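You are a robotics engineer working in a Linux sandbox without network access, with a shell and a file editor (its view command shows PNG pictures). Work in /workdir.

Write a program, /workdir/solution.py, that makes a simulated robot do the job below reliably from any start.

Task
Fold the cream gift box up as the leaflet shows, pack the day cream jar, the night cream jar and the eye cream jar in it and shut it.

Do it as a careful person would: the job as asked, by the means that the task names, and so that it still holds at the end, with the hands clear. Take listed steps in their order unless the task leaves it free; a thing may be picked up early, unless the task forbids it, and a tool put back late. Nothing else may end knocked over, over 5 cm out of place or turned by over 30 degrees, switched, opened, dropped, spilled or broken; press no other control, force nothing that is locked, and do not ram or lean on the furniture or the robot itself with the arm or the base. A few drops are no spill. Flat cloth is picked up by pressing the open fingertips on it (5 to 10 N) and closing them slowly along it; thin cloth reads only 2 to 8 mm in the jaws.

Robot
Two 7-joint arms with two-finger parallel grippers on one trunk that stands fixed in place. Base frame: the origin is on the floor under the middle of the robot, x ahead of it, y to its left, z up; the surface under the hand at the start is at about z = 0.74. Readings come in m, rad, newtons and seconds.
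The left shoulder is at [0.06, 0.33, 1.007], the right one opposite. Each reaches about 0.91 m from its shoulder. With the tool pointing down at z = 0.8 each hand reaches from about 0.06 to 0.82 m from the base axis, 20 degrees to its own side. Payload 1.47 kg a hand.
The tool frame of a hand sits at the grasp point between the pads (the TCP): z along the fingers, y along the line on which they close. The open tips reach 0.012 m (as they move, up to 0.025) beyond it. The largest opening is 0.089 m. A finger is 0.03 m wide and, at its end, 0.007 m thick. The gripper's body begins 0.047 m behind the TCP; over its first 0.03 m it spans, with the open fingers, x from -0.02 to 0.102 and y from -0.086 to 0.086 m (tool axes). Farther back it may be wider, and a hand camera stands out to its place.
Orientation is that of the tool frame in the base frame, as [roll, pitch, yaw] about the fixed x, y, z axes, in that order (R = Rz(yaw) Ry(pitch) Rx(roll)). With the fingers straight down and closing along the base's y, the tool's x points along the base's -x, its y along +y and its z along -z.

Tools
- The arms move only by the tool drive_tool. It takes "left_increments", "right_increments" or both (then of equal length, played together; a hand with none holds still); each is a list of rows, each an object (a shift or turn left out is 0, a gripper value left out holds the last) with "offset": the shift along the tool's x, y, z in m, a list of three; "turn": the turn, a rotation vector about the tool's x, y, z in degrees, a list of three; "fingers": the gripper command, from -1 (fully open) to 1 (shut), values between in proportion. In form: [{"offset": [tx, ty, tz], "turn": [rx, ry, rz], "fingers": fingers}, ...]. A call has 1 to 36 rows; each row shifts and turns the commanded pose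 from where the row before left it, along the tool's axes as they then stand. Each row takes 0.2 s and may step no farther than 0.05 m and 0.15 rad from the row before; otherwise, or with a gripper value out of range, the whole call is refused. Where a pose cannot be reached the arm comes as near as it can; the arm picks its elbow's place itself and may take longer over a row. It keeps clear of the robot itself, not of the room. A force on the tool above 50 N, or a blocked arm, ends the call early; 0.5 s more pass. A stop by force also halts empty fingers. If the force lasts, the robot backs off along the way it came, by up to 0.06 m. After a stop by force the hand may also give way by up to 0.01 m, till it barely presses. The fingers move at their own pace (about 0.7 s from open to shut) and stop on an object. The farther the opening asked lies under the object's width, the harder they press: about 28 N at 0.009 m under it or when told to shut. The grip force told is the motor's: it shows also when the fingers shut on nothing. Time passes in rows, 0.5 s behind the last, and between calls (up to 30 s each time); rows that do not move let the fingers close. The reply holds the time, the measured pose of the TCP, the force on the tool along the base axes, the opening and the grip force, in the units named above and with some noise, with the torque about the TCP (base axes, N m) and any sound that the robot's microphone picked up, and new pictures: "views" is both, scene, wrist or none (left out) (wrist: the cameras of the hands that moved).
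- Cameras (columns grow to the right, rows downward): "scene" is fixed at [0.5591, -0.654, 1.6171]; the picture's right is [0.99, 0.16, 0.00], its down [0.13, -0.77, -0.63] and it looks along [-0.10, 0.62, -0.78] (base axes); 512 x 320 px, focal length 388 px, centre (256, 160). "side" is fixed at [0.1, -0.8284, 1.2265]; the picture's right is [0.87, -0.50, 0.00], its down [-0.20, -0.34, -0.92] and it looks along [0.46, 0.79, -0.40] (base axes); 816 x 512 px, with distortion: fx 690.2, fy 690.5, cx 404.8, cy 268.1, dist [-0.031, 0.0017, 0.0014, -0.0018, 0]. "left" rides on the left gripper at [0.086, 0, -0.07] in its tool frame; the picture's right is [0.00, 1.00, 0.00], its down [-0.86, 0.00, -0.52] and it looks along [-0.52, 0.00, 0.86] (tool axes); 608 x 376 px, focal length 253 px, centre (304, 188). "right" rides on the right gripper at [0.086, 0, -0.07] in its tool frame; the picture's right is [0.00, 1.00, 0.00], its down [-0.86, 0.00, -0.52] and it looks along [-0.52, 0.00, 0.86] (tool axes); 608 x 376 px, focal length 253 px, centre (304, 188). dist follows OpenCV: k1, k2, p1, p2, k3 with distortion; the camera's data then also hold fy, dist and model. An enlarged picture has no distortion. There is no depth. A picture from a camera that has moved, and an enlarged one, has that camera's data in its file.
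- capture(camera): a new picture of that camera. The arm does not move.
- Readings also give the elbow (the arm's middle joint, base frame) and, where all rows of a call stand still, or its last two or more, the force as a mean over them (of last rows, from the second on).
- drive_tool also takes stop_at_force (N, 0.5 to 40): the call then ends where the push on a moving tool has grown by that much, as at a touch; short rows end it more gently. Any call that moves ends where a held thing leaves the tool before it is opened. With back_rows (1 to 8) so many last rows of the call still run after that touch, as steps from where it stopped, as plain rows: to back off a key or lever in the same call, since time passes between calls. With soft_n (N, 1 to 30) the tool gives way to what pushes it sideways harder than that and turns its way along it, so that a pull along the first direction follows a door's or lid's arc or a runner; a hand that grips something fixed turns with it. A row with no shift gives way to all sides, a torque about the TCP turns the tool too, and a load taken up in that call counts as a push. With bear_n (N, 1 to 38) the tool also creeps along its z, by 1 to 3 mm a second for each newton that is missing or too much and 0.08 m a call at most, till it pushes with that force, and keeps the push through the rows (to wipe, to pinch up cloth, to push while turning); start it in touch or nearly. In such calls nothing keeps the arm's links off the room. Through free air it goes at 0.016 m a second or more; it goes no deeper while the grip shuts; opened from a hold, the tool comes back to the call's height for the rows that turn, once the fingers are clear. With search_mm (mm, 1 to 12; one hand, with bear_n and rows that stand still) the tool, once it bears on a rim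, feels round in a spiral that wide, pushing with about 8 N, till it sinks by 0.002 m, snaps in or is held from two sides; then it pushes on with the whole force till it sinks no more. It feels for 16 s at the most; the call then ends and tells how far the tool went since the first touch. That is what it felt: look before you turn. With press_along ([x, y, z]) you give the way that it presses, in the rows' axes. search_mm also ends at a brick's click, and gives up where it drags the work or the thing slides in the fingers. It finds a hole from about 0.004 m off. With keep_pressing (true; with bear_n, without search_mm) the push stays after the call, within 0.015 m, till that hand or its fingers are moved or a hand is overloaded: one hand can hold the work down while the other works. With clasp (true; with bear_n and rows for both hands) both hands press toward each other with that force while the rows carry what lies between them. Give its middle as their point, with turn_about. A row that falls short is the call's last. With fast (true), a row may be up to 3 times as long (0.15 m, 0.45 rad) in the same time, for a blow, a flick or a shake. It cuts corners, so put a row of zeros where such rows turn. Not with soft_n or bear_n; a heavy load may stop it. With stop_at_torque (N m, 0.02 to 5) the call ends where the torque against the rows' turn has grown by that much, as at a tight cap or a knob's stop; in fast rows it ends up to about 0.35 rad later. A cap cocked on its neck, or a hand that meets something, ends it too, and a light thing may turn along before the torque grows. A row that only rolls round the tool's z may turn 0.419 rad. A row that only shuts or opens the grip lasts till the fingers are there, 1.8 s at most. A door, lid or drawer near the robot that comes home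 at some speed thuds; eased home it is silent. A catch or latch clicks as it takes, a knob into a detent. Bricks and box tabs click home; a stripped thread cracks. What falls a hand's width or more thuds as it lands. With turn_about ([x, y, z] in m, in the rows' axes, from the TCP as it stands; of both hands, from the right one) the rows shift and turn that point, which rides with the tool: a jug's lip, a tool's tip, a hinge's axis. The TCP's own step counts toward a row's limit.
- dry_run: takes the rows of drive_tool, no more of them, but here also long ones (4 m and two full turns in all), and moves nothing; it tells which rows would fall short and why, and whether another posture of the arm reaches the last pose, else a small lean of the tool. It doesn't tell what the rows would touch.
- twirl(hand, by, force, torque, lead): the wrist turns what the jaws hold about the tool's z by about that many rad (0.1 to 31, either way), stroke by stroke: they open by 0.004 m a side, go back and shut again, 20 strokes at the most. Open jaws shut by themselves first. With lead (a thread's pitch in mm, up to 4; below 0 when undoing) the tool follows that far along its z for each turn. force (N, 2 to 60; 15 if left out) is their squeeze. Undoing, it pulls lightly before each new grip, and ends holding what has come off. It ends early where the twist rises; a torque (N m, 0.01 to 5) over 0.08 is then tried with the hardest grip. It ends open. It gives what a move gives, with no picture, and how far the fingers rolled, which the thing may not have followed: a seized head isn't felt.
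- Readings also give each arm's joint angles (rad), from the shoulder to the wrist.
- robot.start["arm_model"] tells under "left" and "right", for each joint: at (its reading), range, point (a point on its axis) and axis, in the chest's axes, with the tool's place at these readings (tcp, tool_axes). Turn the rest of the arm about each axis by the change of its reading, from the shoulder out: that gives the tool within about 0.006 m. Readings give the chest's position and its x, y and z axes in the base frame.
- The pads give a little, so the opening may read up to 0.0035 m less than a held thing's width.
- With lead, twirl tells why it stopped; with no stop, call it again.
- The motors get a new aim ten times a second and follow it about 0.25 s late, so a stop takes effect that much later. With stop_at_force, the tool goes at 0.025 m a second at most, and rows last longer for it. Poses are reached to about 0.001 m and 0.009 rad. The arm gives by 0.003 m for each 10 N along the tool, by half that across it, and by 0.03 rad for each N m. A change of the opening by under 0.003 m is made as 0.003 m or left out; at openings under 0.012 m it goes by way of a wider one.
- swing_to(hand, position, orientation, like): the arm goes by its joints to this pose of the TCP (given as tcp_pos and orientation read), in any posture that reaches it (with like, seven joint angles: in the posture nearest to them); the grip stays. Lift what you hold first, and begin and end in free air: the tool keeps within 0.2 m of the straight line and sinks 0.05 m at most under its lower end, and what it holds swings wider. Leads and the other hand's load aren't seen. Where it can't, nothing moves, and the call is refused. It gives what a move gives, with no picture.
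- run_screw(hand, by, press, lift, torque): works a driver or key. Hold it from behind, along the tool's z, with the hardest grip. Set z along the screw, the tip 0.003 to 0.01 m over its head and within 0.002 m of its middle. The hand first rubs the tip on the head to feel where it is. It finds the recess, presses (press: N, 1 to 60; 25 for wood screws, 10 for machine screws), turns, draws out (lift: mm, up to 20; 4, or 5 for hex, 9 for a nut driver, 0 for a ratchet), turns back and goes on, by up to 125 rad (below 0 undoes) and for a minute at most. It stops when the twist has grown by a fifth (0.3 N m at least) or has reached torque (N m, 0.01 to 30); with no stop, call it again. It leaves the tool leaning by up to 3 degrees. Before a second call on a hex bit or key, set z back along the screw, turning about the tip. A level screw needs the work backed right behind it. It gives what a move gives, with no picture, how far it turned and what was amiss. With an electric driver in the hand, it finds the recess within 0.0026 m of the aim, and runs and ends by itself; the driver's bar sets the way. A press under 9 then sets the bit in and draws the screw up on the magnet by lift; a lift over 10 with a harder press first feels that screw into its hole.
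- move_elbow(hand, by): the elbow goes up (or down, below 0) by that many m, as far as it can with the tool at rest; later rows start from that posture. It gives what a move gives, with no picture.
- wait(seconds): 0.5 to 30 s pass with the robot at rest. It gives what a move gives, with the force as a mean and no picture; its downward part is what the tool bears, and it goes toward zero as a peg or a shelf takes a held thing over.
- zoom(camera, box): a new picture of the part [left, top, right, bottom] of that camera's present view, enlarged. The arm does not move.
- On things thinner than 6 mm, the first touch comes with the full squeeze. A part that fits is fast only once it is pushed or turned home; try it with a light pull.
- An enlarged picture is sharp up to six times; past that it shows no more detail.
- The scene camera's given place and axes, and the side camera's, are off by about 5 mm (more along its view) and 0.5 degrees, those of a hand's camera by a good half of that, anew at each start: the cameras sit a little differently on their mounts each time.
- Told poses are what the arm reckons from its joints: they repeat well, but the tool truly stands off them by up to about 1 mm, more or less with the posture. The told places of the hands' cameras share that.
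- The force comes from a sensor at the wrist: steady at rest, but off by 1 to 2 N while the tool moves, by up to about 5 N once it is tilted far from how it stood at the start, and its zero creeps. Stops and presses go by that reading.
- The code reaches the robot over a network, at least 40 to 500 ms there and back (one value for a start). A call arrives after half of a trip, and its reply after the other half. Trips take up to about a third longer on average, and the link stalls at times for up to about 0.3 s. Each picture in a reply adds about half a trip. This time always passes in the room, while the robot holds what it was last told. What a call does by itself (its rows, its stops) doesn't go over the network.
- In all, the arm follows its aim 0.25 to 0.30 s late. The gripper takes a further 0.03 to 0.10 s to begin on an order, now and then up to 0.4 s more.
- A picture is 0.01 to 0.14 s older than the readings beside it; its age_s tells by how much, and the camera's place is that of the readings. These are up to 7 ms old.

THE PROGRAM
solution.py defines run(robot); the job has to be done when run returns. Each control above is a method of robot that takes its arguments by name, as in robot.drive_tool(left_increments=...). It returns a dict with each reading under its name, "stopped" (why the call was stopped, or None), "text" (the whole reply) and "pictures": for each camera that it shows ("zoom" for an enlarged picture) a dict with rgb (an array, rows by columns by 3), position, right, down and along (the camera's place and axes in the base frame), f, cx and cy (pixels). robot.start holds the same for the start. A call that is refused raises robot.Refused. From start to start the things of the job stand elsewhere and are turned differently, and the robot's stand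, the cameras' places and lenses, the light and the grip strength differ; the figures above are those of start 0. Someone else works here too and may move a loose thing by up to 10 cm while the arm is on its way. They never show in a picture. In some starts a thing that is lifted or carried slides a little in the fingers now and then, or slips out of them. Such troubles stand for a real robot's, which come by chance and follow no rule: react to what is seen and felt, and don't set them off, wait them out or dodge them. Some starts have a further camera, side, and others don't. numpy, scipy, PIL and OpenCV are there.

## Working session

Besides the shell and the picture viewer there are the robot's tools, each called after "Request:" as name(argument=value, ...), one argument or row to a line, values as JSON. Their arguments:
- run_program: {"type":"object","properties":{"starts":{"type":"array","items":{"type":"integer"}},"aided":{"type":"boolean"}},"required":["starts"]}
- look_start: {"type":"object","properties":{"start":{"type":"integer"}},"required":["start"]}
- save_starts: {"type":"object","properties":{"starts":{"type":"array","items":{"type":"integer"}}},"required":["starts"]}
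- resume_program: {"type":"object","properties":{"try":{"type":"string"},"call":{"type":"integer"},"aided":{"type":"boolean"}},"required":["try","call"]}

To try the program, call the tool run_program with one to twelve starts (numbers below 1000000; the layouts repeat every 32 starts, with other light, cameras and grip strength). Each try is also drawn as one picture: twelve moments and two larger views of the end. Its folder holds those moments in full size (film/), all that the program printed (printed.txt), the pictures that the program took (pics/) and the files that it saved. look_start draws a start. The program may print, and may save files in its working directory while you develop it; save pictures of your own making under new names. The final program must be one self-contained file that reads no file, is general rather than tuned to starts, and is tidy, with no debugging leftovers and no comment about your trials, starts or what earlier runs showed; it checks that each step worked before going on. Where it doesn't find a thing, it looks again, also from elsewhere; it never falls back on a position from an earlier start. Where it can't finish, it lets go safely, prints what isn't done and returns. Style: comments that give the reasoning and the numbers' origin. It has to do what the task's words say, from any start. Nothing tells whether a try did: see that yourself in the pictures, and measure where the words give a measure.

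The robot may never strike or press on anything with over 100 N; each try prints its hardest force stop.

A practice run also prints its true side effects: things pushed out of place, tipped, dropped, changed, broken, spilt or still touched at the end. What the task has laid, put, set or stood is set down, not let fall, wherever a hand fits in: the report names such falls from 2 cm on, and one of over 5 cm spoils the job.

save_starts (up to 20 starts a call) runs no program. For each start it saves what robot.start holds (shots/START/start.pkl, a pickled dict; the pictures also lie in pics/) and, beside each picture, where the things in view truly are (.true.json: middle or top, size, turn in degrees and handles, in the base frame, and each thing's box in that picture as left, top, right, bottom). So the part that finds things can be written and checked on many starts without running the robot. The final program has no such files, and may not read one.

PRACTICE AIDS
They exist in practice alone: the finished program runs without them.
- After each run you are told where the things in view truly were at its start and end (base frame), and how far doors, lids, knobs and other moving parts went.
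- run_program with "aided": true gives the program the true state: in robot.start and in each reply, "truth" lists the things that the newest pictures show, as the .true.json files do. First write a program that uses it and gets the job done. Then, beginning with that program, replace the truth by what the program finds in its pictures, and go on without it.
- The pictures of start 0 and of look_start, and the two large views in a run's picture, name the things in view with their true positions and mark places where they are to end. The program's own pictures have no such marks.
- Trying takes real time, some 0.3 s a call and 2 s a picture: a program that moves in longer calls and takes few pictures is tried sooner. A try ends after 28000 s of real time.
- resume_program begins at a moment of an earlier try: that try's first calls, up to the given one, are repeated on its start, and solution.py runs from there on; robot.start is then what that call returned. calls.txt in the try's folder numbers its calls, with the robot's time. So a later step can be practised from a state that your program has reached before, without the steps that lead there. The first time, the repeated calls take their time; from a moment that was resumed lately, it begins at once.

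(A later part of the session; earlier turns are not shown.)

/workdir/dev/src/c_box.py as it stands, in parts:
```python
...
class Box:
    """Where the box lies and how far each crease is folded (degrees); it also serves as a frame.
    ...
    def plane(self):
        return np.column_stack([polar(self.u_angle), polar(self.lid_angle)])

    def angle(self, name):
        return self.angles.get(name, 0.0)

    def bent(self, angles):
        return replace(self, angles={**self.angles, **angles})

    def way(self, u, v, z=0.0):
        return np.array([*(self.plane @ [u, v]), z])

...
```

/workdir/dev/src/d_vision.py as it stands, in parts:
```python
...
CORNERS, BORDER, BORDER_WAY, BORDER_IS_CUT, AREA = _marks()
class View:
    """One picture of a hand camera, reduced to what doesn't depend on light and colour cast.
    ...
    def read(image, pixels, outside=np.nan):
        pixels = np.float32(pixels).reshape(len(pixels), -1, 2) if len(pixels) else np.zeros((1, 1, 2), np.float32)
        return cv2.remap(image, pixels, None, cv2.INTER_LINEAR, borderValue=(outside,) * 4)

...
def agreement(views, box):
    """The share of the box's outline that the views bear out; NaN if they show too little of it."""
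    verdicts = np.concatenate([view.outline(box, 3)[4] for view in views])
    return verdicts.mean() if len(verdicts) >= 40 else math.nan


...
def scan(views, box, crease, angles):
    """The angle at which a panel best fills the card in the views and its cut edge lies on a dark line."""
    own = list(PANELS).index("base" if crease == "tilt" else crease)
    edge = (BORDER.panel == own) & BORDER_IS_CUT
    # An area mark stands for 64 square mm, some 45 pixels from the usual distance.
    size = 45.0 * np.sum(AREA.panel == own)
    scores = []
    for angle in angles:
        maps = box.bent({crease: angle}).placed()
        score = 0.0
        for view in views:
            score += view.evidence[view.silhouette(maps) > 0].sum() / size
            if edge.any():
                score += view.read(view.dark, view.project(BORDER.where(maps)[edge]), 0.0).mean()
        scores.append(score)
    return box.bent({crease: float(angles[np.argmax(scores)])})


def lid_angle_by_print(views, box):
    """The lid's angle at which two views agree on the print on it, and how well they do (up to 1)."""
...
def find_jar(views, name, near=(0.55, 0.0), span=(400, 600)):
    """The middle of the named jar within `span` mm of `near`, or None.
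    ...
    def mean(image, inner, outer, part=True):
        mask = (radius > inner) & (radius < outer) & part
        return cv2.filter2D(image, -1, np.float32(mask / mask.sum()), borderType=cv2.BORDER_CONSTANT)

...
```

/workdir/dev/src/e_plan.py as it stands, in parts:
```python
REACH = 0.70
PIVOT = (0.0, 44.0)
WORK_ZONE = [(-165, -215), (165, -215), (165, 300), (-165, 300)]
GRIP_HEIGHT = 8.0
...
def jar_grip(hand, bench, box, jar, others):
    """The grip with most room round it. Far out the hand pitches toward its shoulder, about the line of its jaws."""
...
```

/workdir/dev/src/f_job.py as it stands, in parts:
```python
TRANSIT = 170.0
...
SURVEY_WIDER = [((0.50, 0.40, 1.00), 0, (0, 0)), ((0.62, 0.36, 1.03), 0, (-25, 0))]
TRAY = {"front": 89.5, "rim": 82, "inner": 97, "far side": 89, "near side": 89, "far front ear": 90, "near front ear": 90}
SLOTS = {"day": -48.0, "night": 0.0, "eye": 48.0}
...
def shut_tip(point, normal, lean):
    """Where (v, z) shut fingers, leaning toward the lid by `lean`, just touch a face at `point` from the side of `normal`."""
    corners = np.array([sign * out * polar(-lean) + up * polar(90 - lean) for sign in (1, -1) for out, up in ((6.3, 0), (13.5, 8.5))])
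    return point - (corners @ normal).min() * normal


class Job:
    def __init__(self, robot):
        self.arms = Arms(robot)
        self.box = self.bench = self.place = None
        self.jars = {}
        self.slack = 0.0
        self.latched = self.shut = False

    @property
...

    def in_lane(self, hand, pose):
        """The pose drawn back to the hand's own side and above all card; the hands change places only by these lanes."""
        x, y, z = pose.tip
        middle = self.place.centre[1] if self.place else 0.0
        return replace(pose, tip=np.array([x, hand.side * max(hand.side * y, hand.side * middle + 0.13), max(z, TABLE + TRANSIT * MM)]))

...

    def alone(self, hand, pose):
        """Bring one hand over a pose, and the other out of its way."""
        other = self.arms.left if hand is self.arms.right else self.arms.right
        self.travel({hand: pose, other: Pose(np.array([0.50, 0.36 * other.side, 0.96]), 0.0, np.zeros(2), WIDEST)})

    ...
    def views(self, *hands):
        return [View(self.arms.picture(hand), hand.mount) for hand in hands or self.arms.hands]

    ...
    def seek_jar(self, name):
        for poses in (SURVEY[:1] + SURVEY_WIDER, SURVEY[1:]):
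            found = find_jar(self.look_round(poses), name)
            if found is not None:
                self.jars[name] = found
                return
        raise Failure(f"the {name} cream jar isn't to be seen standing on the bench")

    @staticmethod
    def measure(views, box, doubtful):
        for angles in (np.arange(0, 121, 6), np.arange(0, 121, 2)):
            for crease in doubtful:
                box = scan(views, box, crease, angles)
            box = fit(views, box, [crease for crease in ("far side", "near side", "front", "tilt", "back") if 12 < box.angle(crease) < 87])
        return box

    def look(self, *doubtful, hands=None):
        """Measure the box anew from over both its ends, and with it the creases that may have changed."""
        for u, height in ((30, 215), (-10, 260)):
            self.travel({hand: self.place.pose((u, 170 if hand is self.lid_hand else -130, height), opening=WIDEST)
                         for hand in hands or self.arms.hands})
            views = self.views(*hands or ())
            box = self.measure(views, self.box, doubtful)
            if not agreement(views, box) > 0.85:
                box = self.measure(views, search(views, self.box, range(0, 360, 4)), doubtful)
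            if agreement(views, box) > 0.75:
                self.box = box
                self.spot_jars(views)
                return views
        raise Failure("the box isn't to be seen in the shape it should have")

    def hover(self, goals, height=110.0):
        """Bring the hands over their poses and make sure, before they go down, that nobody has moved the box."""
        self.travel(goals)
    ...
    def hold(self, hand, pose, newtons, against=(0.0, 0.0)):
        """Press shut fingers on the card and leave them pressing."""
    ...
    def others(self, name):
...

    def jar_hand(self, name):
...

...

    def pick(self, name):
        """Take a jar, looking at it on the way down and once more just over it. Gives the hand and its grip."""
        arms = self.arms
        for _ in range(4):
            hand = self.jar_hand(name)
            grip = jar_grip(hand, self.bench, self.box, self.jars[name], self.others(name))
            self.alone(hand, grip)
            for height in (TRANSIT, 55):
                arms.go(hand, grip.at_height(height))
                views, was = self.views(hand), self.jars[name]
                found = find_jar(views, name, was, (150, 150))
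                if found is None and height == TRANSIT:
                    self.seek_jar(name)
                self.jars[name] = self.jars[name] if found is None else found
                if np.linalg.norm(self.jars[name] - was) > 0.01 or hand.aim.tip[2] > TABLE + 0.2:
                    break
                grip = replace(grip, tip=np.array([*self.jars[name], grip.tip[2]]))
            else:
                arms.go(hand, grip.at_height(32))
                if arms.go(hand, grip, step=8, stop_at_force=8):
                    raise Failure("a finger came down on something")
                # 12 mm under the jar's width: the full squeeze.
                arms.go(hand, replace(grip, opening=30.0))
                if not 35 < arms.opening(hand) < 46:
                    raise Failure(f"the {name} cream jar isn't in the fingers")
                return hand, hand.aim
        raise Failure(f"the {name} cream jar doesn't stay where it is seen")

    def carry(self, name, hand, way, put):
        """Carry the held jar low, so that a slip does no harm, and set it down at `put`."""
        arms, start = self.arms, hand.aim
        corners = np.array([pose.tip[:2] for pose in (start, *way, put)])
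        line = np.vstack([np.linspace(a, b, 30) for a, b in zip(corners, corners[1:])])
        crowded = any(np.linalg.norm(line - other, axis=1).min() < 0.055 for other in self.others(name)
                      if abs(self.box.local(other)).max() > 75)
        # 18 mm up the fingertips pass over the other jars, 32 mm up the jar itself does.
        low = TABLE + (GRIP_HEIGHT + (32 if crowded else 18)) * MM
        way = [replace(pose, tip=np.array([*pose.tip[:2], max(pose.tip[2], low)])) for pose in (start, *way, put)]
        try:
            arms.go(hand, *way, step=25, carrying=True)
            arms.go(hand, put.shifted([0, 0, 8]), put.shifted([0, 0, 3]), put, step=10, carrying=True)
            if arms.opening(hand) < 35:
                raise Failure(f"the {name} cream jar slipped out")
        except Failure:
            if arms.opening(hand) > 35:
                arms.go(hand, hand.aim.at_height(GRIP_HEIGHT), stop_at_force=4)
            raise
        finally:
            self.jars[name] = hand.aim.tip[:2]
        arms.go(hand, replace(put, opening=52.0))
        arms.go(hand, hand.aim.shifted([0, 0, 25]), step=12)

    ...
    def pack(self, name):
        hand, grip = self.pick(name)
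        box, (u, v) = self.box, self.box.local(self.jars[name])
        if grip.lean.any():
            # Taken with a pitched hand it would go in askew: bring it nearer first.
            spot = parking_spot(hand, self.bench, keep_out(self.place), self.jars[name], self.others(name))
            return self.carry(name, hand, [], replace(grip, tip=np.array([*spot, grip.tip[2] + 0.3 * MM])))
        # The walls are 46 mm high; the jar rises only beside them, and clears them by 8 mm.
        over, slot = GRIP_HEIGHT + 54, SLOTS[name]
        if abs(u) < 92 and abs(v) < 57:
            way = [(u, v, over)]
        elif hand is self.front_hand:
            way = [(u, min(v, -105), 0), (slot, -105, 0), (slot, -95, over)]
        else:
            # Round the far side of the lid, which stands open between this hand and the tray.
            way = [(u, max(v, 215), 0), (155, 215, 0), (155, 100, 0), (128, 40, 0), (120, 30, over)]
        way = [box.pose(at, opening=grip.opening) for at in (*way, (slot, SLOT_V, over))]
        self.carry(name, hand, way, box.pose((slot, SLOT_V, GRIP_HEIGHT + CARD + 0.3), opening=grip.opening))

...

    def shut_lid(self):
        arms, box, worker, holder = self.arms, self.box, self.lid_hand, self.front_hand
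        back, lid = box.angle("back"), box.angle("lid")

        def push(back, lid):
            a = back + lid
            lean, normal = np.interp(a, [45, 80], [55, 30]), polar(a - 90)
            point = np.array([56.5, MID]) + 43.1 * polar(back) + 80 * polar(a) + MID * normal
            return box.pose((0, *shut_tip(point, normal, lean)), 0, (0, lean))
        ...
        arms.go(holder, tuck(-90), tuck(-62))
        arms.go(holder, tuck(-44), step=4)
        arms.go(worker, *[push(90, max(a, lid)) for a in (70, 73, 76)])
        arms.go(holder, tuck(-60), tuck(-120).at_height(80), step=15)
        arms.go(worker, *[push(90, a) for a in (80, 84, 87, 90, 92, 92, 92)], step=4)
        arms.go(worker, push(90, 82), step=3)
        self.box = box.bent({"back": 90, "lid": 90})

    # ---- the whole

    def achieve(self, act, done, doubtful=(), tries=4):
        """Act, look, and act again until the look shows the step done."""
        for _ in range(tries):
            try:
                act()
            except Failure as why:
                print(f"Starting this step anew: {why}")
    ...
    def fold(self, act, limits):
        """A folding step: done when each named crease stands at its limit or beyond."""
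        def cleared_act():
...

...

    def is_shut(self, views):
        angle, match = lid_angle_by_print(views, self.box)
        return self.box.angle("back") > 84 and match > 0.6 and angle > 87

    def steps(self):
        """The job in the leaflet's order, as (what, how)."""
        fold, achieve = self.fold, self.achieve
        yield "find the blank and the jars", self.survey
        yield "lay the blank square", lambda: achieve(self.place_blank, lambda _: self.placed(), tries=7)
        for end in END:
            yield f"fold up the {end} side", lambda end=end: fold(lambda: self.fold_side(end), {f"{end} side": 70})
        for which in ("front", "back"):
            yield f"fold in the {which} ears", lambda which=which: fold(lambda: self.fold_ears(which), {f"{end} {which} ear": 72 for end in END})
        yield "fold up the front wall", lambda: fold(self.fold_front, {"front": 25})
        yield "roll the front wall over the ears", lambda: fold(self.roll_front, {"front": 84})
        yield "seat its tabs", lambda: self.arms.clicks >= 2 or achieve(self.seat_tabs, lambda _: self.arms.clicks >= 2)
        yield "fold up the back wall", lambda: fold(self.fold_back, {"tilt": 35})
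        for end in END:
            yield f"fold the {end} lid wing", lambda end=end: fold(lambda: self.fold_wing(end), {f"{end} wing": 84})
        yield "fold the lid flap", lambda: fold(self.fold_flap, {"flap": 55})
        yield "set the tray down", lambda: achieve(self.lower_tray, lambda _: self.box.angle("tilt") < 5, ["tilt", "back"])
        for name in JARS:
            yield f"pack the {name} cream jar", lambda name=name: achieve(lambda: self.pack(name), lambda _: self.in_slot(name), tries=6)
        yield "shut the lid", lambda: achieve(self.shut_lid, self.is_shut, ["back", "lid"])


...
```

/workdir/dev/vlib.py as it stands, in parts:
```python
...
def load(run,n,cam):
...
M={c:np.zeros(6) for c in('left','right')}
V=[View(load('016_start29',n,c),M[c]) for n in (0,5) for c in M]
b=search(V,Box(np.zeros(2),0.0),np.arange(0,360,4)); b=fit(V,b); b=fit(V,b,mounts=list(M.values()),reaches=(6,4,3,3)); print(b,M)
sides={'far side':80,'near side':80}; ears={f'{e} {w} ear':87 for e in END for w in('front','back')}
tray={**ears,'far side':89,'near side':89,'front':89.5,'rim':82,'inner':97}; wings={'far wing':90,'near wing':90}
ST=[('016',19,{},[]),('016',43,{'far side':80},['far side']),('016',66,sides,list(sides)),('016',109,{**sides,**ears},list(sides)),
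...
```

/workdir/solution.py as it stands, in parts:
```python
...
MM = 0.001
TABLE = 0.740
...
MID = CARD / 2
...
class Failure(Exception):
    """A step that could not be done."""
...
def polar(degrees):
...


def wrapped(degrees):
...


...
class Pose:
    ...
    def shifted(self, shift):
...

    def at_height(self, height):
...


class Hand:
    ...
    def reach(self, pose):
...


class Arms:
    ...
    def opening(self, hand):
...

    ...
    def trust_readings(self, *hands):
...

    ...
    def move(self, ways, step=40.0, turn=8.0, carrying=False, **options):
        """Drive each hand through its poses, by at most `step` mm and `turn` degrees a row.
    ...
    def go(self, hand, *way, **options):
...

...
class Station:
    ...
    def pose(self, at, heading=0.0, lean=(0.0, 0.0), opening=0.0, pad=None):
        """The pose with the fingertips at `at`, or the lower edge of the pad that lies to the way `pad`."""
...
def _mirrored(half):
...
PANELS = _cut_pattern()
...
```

```bash
cd /workdir/dev; python3 - <<'E'
s=open('src/e_plan.py').read()
s=s.replace("WORK_ZONE = [(-165, -215), (165, -215), (165, 300), (-165, 300)]","WORK_ZONE = _mirrored([(30, -220), (150, -105), (165, 0), (150, 180), (30, 288)])")
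open('src/e_plan.py','w').write(s)
s=open('src/d_vision.py').read()
s=s.replace("    edge = (BORDER.panel == own) & BORDER_IS_CUT\n",'''    edge = (BORDER.panel == own) & BORDER_IS_CUT & crease.endswith(("side", "ear", "wing", "flap"))\n''')
open('src/d_vision.py','w').write(s)
s=open('src/f_job.py').read()
a=s.index("    def in_lane("); b=s.index("    def alone(")
s=s[:a]+'''    @staticmethod
    def raised(hand, pose):
        """The pose lifted above all card; less high where the arm is nearly at full stretch."""
        return pose.at_height(max((pose.tip[2] - TABLE) / MM, np.interp(hand.reach(pose), [0.67, REACH], [TRANSIT, 110])))

    def in_lane(self, hand, pose):
        """The pose drawn back to the hand's own side; the hands change places only by these lanes."""
        middle = self.place.centre[1] if self.place else 0.0
        outward = max(hand.side * (middle - pose.tip[1]) / MM + 130, 0.0)
        return self.raised(hand, pose.shifted([0, hand.side * outward, 0]))

    def travel(self, goals):
        """Up, out to the lanes, along them, and across to above each goal."""
        self.arms.move({hand: [self.raised(hand, hand.aim), self.in_lane(hand, hand.aim)] for hand in goals})
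        self.arms.move({hand: [self.in_lane(hand, pose)] for hand, pose in goals.items()})
        self.arms.move({hand: [self.raised(hand, pose)] for hand, pose in goals.items()})

'''+s[b:]
a=s.index("    def pick("); b=s.index("    def carry(")
s=s[:a]+'''    def approach(self, name):
        """Come down over a jar, looking twice on the way, since it may be moved meanwhile. Gives the hand and the grip."""
        sought = False
        for _ in range(5):
            hand, seen = self.jar_hand(name), False
            grip = jar_grip(hand, self.bench, self.box, self.jars[name], self.others(name))
            self.alone(hand, grip)
            for height in (110, 50):
                self.arms.go(hand, grip.at_height(height))
                found = find_jar(self.views(hand), name, self.jars[name], (150, 150))
                if found is not None:
                    self.jars[name], seen = found, True
                    if np.linalg.norm(found - grip.tip[:2]) > 0.01:
                        break
                    grip = replace(grip, tip=np.array([*found, grip.tip[2]]))
            else:
                if seen or sought:
                    return hand, grip
                self.seek_jar(name)
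                sought = True
        raise Failure(f"the {name} cream jar doesn't stay where it is seen")

    def pick(self, name):
        arms = self.arms
        hand, grip = self.approach(name)
        arms.go(hand, grip.at_height(32))
        if arms.go(hand, grip, step=8, stop_at_force=8):
            raise Failure("a finger came down on something")
        # 12 mm under the jar's width: the full squeeze.
        arms.go(hand, replace(grip, opening=30.0))
        if not 35 < arms.opening(hand) < 46:
            raise Failure(f"the {name} cream jar isn't in the fingers")
        return hand, hand.aim

'''+s[b:]
s=s.replace("(u, max(v, 215), 0), (155, 215, 0)","(u, max(v, 250), 0), (155, 250, 0)")
a=s.index("    def shut_lid("); b=s.index("    # ---- the whole")
s=s[:a]+'''    def on_lid(self, back, lid):
        """Shut fingers against the outside of the lid, 80 mm from its crease."""
        a = back + lid
        lean, normal = np.interp(a, [45, 80], [55, 30]), polar(a - 90)
        point = np.array([56.5, MID]) + 43.1 * polar(back) + 80 * polar(a) + MID * normal
        return self.box.pose((0, *shut_tip(point, normal, lean)), 0, (0, lean))

    def tuck_lid_in(self):
        arms, box, worker, holder = self.arms, self.box, self.lid_hand, self.front_hand
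        back, lid = box.angle("back"), box.angle("lid")

        def push(*angles):
            arms.go(worker, *[self.on_lid(90, max(a, lid)) for a in angles])

        def tuck(v):
            return box.pose((0, *([v, 58] - 6.3 * polar(40))), 0, (0, -40))

        rest = box.pose((0, *([-55, 46] + 6.3 * polar(35))), 0, (0, -35))
        start = self.on_lid(back - 8, lid)
        behind = start.shifted(box.way(0, 50))
        self.hover({holder: rest, worker: behind}, TRANSIT)
        arms.move({holder: [rest.at_height(90)], worker: [behind]})
        self.hold(holder, rest, 12)
        arms.go(worker, start, *[self.on_lid(a, max(lid, np.interp(a, [back, back + 15], [0, 12]))) for a in np.arange(back - 4, 90, 4)], step=10)
        push(*range(16, 53, 4))
        arms.go(holder, holder.aim.shifted(box.way(0, -8, 10)), step=4)
        arms.trust_readings(holder)
        arms.go(holder, holder.aim.shifted(box.way(0, -80, 30)))
        push(56, 60, 64, 67)
        arms.go(holder, tuck(-90), tuck(-62))
        arms.go(holder, tuck(-44), step=4)
        push(70, 73, 76)
        arms.go(holder, tuck(-60), tuck(-120).at_height(80), step=15)

    def shut_lid(self):
        arms, worker = self.arms, self.lid_hand
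        if self.box.angle("back") + self.box.angle("lid") < 165:
            self.tuck_lid_in()
        else:
            self.alone(worker, self.on_lid(90, 70))
            arms.go(worker, self.on_lid(90, 70))
        arms.go(worker, *[self.on_lid(90, a) for a in (80, 84, 87, 90, 92, 92, 92)], step=4)
        arms.go(worker, self.on_lid(90, 82), step=3)
        self.box = self.box.bent({"back": 90, "lid": 90})

'''+s[b:]
s=s.replace('''        return self.box.angle("back") > 84 and match > 0.6 and angle > 87''','''        if match > 0.6:
            self.box = self.box.bent({"lid": angle})
        return match > 0.6 and self.box.angle("back") > 84 and self.box.angle("back") + angle > 177''')
s=s.replace('''fold(self.roll_front, {"front": 84})''','''fold(self.roll_front, {"front": 84})''')
s=s.replace("        self.latched = self.shut = False\n","")
open('src/f_job.py','w').write(s)
E
cat > dbg.py <<'E'

# ---------------- dev only
import pickle, time
np.set_printoptions(precision=1, suppress=True, linewidth=200)
LOG=open('log.txt','w',buffering=1)
def log(*a): print(*a,file=LOG)
_print=print
def print(*a,**k):
    _print(*a,**k)
    if 'file' not in k: _print('!!',*a,file=LOG)
PIV={'back wall':(0,56.6),'front wall':(0,-56.6),'left side':(-91.5,0),'right side':(91.5,0)}
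class Spy:
    def __init__(s, robot):
        s.r=robot; s.start=robot.start; s.Refused=robot.Refused; s.truth={}; s.fresh={}; s.n=0; s.note(robot.start)
    def note(s, rep):
        s.t=rep.get('time_s',0)
        T={t['name'].replace('cream gift box ',''):t for t in rep.get('truth',[]) or []}
        for k,t in T.items():
            if k.endswith('jar') or k=='cream gift box':
                o=s.truth.get(k)
                if o and np.linalg.norm(np.subtract(o['centre'],t['centre']))>.02: log(f'  [{s.n}] moved',k,o['centre'],t['centre'],t['yaw'],t['tilt'])
        s.truth.update(T); s.fresh.update({k:(s.n,t) for k,t in T.items()})
        if rep.get('stopped'): log(f'  [{s.n}] STOP',rep['stopped'])
        for l in rep.get('text','').split('\n'):
            if any(k in l.lower() for k in('sound','click','short','heard','thud','note','could not','reach')): log(f'  [{s.n}] TEXT',l[:200])
        return rep
    def __getattr__(s,k):
        def f(**kw):
            s.n+=1
            rep=s.note(getattr(s.r,k)(**kw))
            if k=='drive_tool':
                for h in('left','right'):
                    F=np.array(rep[h+'_force'])
                    if np.linalg.norm(F)>32: log(f'  [{s.n}] force',h,F)
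                    j=np.array(rep[h+'_joint angles'])
                    if abs(j[6])>2.95 or abs(j[0])>2.9: log(f'  [{s.n}] joints',h,j)
            return rep
        return f
    def now(s): return {k:t for k,(n,t) in s.fresh.items() if n>=s.n-1}
    def true_box(s):
        T=s.now(); t=s.truth['cream gift box']; A=[(0,0)];B=[t['centre'][:2]]; piv=PIV
        if t['tilt']>8: A=[];B=[];piv={'back wall':(0,56.5),'lid':(0,99.6),'lid flap':(0,202.7),'left lid wing':(-87,151.5),'right lid wing':(87,151.5)}
        for k,v in piv.items():
            if k in T: A.append(v);B.append(T[k]['pivot'][:2])
        A=np.array(A)/1000;B=np.array(B); a=A-A.mean(0);c=B-B.mean(0)
        th=math.atan2((a[:,0]*c[:,1]-a[:,1]*c[:,0]).sum(),(a*c).sum()) if len(A)>2 else math.radians(t['yaw'])
        R=np.array([[math.cos(th),-math.sin(th)],[math.sin(th),math.cos(th)]])
        return B.mean(0)-R@A.mean(0),wrapped(math.degrees(th)+90)
def report(job,tag,views=None):
    r=job.arms.robot; b=job.box; out=f'[{r.n}] t={r.t:.0f} {tag} at {b.centre*1000} {b.lid_angle:.1f}'
    if views: out+=f' agree {agreement(views,b):.2f}'
    if r.truth:
        c,a=r.true_box(); out+=f' err {b.plane.T@(b.centre-c)*1000} {wrapped(b.lid_angle-a):.1f}'
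        far,near=('right','left')[::b.side]; T=r.now()
        for k in list(PANELS)[1:]+['tilt']:
            n={'front':'front wall','rim':'wall top','inner':'inner wall','back':'back wall','flap':'lid flap'}.get(k,k.replace('far',far).replace('near',near).replace('wing','lid wing'))
            v=r.truth['cream gift box']['tilt'] if k=='tilt' else T[n]['now']-(r.truth['cream gift box']['tilt'] if k=='back' else 0) if n in T else None
            if v is None: continue
            old=r.__dict__.setdefault('old',{})
            if abs(v-old.get(k,(0,0))[0])>1.9 or abs(b.angle(k)-old.get(k,(0,0))[1])>2.9:
                old[k]=(v,b.angle(k)); out+=f" {''.join(w[0] for w in k.split()) if ' ' in k else k}={v:.0f}({b.angle(k):.0f})"
    log(out)
    pickle.dump((job.box,job.place,job.bench,job.jars,job.slack,job.arms.clicks,[h.mount for h in job.arms.hands],[h.aim.opening for h in job.arms.hands]),open(f'state{r.n}.pkl','wb'))
def _wrap(name,after):
    old=getattr(Job,name)
    def new(self,*a,**k):
        res=old(self,*a,**k); after(self,res,*a); return res
    setattr(Job,name,new)
_wrap('look',lambda j,v,*a:report(j,'look',v))
_wrap('survey',lambda j,v:(report(j,'survey'),log('  edge',j.bench.edge,'place',j.place.centre*1000,'side',j.box.side,{n:((p-j.arms.robot.truth[n+' cream jar']['centre'][:2])*1000 if j.arms.robot.truth else p*1000) for n,p in j.jars.items()})))
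_wrap('lift',lambda j,off,*a:log(f'  [{j.arms.robot.n}] off {off:.1f}'))
_wrap('pick',lambda j,r,n:log(f'  [{j.arms.robot.n}] picked {n} w={j.arms.opening(r[0]):.1f} head {r[1].heading}',(r[1].tip[:2]-j.arms.robot.truth[n+' cream jar']['centre'][:2])*1000 if j.arms.robot.truth else ''))
_wrap('is_shut',lambda j,r,v:log('  shut?',r,lid_angle_by_print(v,j.box)))
_run=run
def run(robot): _run(Spy(robot))
E
cat > b.sh <<'E'
#!/bin/bash
# usage: b.sh [extra.py ...]  -> builds solution.py from src + extras (dbg.py for logging)
cd /workdir/dev; cat src/*.py "$@" > ../solution.py; python3 -m py_compile ../solution.py
E
./b.sh dbg.py; python3 mock2.py 99 46 | cut -c1-150 | tail -9; cat > vt9.py <<'E'
exec(open('vlib.py').read().replace("[a-d]*","*"))
for run,n,ang,dbt in [('016',43,{},['far side']),('016',109,sides,list(ears)),('024',176,{**ears,**TRAY},['front']),('024',193,{**tray,'tilt':52},['tilt']),('025',240,{**tray,'tilt':48,'far wing':99},['near wing']),('026',273,{**tray,**wings,'back':44,'flap':72},['tilt','back']),('026',273,{**tray,**wings,'tilt':44,'flap':72},['tilt','back']),('026',333,{**tray,**wings,'back':90,'lid':90,'flap':72},['back','lid']),('025',329,{**tray,**wings,'back':90,'lid':90,'flap':72},['back','lid']),('019',116,{**ears,**sides,'front':42,'rim':18},['front']),('019',152,{**ears,**TRAY},['front']),('021',164,{**ears,**TRAY},['front']),('020',158,{**ears,**TRAY},['front'])]:
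    V=[View(load(run+'_start29',n,c),M[c]) for c in M]; t0=time.time()
    b=Job.measure(V,Box(np.array([0.566,-0.037]),90,1,ang),dbt)
    print(run,n,b.centre*1000,{k:round(b.angle(k),1) for k in dbt},f'{agreement(V,b):.2f} {time.time()-t0:.1f}s',lid_angle_by_print(V,b) if 'lid' in dbt else '')
E
python3 vt9.py; grep -h LOOK ../runs/0{19,20,21}_start29/printed.txt
```

```text
46 fold the far lid wing  t=497 hands 18 body/block/223 | table 34 right/carrier-1 | card 11 left/cam/far side/221 | reach 694 left/213
46 fold the near lid wing t=547 hands 7 body/block/242 | table 34 right/carrier1 | card 11 left/cam/near side/240 | reach 689 right/233
46 fold the lid flap      t=588 hands 14 knuckle1/knuckle-1/260 | table 29 left/carrier-1 | card 12 right/body/rim/255 | reach 622 right/252
46 set the tray down      t=612 hands 123 knuckle1/knuckle-1/284 | table 54 left/carrier1 | card -12 left/knuckle-1/front/281 | reach 678 left/284
46 pack the day cream jar t=639 hands 127 knuckle1/knuckle-1/287 | table 46 left/carrier-1 | card 4 left/carrier1/rim/297 | reach 710 left/295
46 pack the night cream j t=663 hands 127 knuckle1/knuckle-1/302 | table 46 right/carrier-1 | card 4 right/carrier1/rim/312 | reach 604 right/314
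46 pack the eye cream jar t=686 hands 127 knuckle1/knuckle-1/330 | table 46 right/carrier-1 | card 4 right/carrier1/rim/327 | reach 645 right/329
46 shut the lid           t=727 hands 18 plate1/rib-1/346 | table 65 left/knuckle-1 | card -2 left/carrier-1/flap/339 | reach 603 left/332
[[10.0, -219.0], [136.0, -84.0], [156.0, 10.0], [142.0, 170.0], [10.0, 286.0], [-10.0, 286.0], [-142.0, 170.0], [-156.0, -6.0], [-136.0, -84.0], [-10.
Box(centre=array([ 0.6 , -0.03]), lid_angle=np.float64(101.72531260148878), side=1, angles={}) {'left': array([-2.53,  1.09,  3.59, -0.04,  0.16,  0.02]), 'right': array([-1.01, -1.04, -3.95, -0.03,  0.04, -0.05])}
016 43 [569.91 -38.9 ] {'far side': np.float64(81.2)} 1.00 0.3s 
016 109 [573.32 -38.93] {'far front ear': 88.0, 'far back ear': 86.0, 'near front ear': 90.0, 'near back ear': 88.0} 1.00 0.7s 
024 176 [567.22 -39.91] {'front': 90.0} 1.00 0.3s 
024 193 [567.67 -37.3 ] {'tilt': np.float64(47.4)} 1.00 0.3s 
025 240 [562.47 -39.39] {'near wing': 100.0} 0.99 0.4s 
026 273 [561.66 -40.2 ] {'tilt': 0.0, 'back': np.float64(43.9)} 1.00 0.4s 
026 273 [561.66 -40.2 ] {'tilt': 0.0, 'back': np.float64(43.9)} 1.00 0.4s 
026 333 [563.44 -37.16] {'back': 102.0, 'lid': 72.0} 0.69 0.4s (np.float64(81.5), np.float32(0.9402412))
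025 329 [559.61 -44.62] {'back': np.float64(12.2), 'lid': 90.0} 0.69 0.4s (np.float64(74.0), np.float32(0.17750676))
019 116 [573.47 -39.01] {'front': 0.0} 0.96 0.3s 
019 152 [568.05 -39.01] {'front': np.float64(47.1)} 0.90 0.4s 
021 164 [567.76 -38.18] {'front': np.float64(50.3)} 0.71 0.4s 
020 158 [568.19 -37.94] {'front': np.float64(48.2)} 0.77 0.4s 
[3] LOOK  sR=76 feR=88 feL=89 beR=86 | c=[0.573, -0.04, 0.742] yaw=-1.0 tilt=0
[38] LOOK front sR=82 sL=83 feR=88 feL=89 fw=50 wt=56 iw=31 | c=[0.568, -0.04, 0.741] yaw=0.0 tilt=0
[3] LOOK  sR=76 feR=88 feL=89 beR=86 | c=[0.573, -0.04, 0.742] yaw=-1.0 tilt=0
[44] LOOK front sR=82 sL=83 feR=88 fw=51 wt=29 iw=61 | c=[0.568, -0.039, 0.741] yaw=-1.0 tilt=0
[3] LOOK  sR=76 feR=88 feL=89 beR=86 | c=[0.573, -0.04, 0.742] yaw=-1.0 tilt=0
[50] LOOK front feR=88 feL=89 fw=52 wt=32 iw=1 | c=[0.568, -0.039, 0.741] yaw=-1.0 tilt=0
```

```bash
cd /workdir/dev; ls; wc -l src/*.py; cat b.sh; cat src/a_head.py src/b_motion.py
```

```text
b.sh
dbg.py
devlib.py
e1.py
e2.py
e3.py
e4.py
e5.py
e6.py
e7.py
f1.py
f2.py
f3.py
f4.py
f5.py
f6.py
f7.py
jarv.py
lib0.py
maps.pkl
mock.py
mock2.py
mont.py
pt1.py
rect.py
src
stat1.py
steps.py
survey.pkl
vlib.py
vt1.py
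vt2.py
vt3.py
vt4.py
vt5.py
vt6.py
vt7.py
vt8.py
vt9.py
   34 src/a_head.py
  156 src/b_motion.py
   98 src/c_box.py
  293 src/d_vision.py
  120 src/e_plan.py
  621 src/f_job.py
 1322 total
#!/bin/bash
# usage: b.sh [extra.py ...]  -> builds solution.py from src + extras (dbg.py for logging)
cd /workdir/dev; cat src/*.py "$@" > ../solution.py; python3 -m py_compile ../solution.py
import math
import re
from dataclasses import dataclass, field, replace

import cv2
import numpy as np
from scipy.optimize import least_squares
from scipy.spatial.transform import Rotation

MM = 0.001
TABLE = 0.740
CARD = 2.9
MID = CARD / 2
WIDEST = 88.8


class Failure(Exception):
    """A step that could not be done."""


def turn_of(rotvec):
    return cv2.Rodrigues(np.asarray(rotvec, float))[0]


def rotvec_of(matrix):
    return Rotation.from_matrix(matrix).as_rotvec()


def polar(degrees):
    return np.array([math.cos(math.radians(degrees)), math.sin(math.radians(degrees))])


def wrapped(degrees):
    return (degrees + 180.0) % 360.0 - 180.0


def tip_length(opening):
    """How far the fingertips stand out beyond the TCP (mm); the linkage draws them back as it opens."""
    return float(np.interp(opening, [0, 22, 44, 60, 75, WIDEST], [24.3, 24.7, 23.5, 20.8, 17.0, 12.3]))


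@dataclass
class Pose:
    """A hand pointing roughly down.

    tip      the point midway between the fingertips (base frame, m)
    heading  the way to which the hand's camera stands out (degrees from the base's x)
    lean     the way to which the gripper's body leans, times the angle (degrees)
    opening  between the pads (mm)
    """
    tip: np.ndarray
    heading: float
    lean: np.ndarray
    opening: float

    @property
    def axes(self):
        lean, heading = np.radians(self.lean), math.radians(self.heading)
        return turn_of([-lean[1], lean[0], 0.0]) @ turn_of([0.0, 0.0, heading]) @ np.diag([1.0, -1.0, -1.0])

    @property
    def tcp(self):
        return self.tip - self.axes[:, 2] * tip_length(self.opening) * MM

    def toward(self, other, share):
        return Pose(*(a + (b - a) * share for a, b in zip(vars(self).values(), vars(other).values())))

    def shifted(self, shift):
        return replace(self, tip=self.tip + np.asarray(shift, float) * MM)

    def at_height(self, height):
        return replace(self, tip=np.array([self.tip[0], self.tip[1], TABLE + height * MM]))


class Hand:
    def __init__(self, name, side):
        self.name, self.side = name, side
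        self.shoulder = np.array([0.06, 0.33 * side])
        self.aim = None
        self.mount = np.zeros(6)

    def reach(self, pose):
        wrist = pose.tip - pose.axes[:, 2] * 0.27
        return float(np.linalg.norm(wrist[:2] - self.shoulder))


class Arms:
    def __init__(self, robot):
        self.robot = robot
        self.reply = robot.start
        self.left, self.right = Hand("left", 1), Hand("right", -1)
        self.hands = (self.left, self.right)
        self.clicks = 0
        for hand in self.hands:
            hand.aim = self.measured(hand)

    def measured(self, hand):
        axes = Rotation.from_euler("xyz", self.reply[hand.name + "_orientation"]).as_matrix()
        opening = self.opening(hand) if hand.aim is None else hand.aim.opening
        up = -axes[:, 2]
        lean = up[:2] / max(np.linalg.norm(up[:2]), 1e-9) * math.acos(min(up[2], 1.0))
        ahead = turn_of([lean[1], -lean[0], 0.0]) @ axes[:, 0]
        middle = -40.0 * hand.side
        heading = middle + wrapped(math.degrees(math.atan2(ahead[1], ahead[0])) - middle)
        tip = np.array(self.reply[hand.name + "_tcp_pos"]) + axes[:, 2] * tip_length(opening) * MM
        return Pose(tip, heading, np.degrees(lean), opening)

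    def opening(self, hand):
        return self.reply[hand.name + "_width"] / MM

    def force(self, hand):
        return np.array(self.reply[hand.name + "_force"], float)

    def trust_readings(self, *hands):
        for hand in hands:
            hand.aim = self.measured(hand)

    @staticmethod
    def _steps(start, way, step, turn):
        poses = []
        for goal in way:
            swing = abs(goal.heading - start.heading) + np.linalg.norm(goal.lean - start.lean)
            shift = max(np.linalg.norm(goal.tip - start.tip), np.linalg.norm(goal.tcp - start.tcp)) / MM
            count = max(1, math.ceil(shift / step - 1e-6), math.ceil(swing / turn - 1e-6))
            poses += [start.toward(goal, (i + 1) / count) for i in range(count)]
            start = goal
        return poses

    @staticmethod
    def _rows(hand, poses):
        rows = []
        for pose in poses:
            axes = hand.aim.axes
            rows.append({"offset": (axes.T @ (pose.tcp - hand.aim.tcp)).tolist(),
                         "turn": np.degrees(rotvec_of(axes.T @ pose.axes)).tolist()})
            if abs(pose.opening - hand.aim.opening) > 1e-6:
                rows[-1]["fingers"] = float(np.clip(1 - 2 * pose.opening / WIDEST, -1, 1))
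            hand.aim = pose
        return rows

    def _call(self, tool, **arguments):
        try:
            self.reply = getattr(self.robot, tool)(**arguments)
        except self.robot.Refused as refusal:
            self.trust_readings(*self.hands)
            raise Failure(f"the robot refused a move ({refusal})") from refusal
        self.clicks += "".join(re.findall(r"heard:.*", self.reply["text"])).count("click")
        return self.reply

    def move(self, ways, step=40.0, turn=8.0, carrying=False, **options):
        """Drive each hand through its poses, by at most `step` mm and `turn` degrees a row.

        Tells whether the touch that stop_at_force asks for ended the move; any other stop is a Failure.
        """
        plans = {hand: self._steps(hand.aim, way, step, turn) for hand, way in ways.items()}
        count = max(map(len, plans.values()))
        plans = {hand: plan + plan[-1:] * (count - len(plan)) for hand, plan in plans.items()}
        for first in range(0, count, 36):
            rows = {hand.name + "_increments": self._rows(hand, plan[first:first + 36]) for hand, plan in plans.items()}
            stopped = self._call("drive_tool", **rows, **options)["stopped"]
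            if not stopped:
                continue
            row = re.search(r"row (\d+)", stopped)
            last = min(first + int(row.group(1)) - 1, count - 1) if row else first
            for hand, plan in plans.items():
                hand.aim = plan[last]
            self.trust_readings(*plans)
            # Card that brushes both pads and slides off counts as a lost load; that is no reason to stop.
            if "left the tool" in stopped and not carrying:
                rest = {hand: plan[last + 1:] for hand, plan in plans.items()}
                return last + 1 < count and self.move(rest, step, turn, **options)
            if "stop_at_force" in options and "left the tool" not in stopped:
                return True
            raise Failure(stopped)
        return False

    def go(self, hand, *way, **options):
        return self.move({hand: way}, **options)

    def swing(self, hand, pose):
        """Go to a pose by the joints, into a posture with the elbow up and the wrist in the middle of its range."""
        self._call("swing_to", hand=hand.name, position=pose.tcp.tolist(), like=[0.25, 0.15, 0, 1.9, 0, 1.7, 0.25],
                   orientation=Rotation.from_matrix(pose.axes).as_euler("xyz").tolist())
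        self.trust_readings(hand)

    def wait(self, seconds):
        self._call("wait", seconds=seconds)

    def picture(self, hand):
        return self._call("capture", camera=hand.name)["pictures"][hand.name]
```

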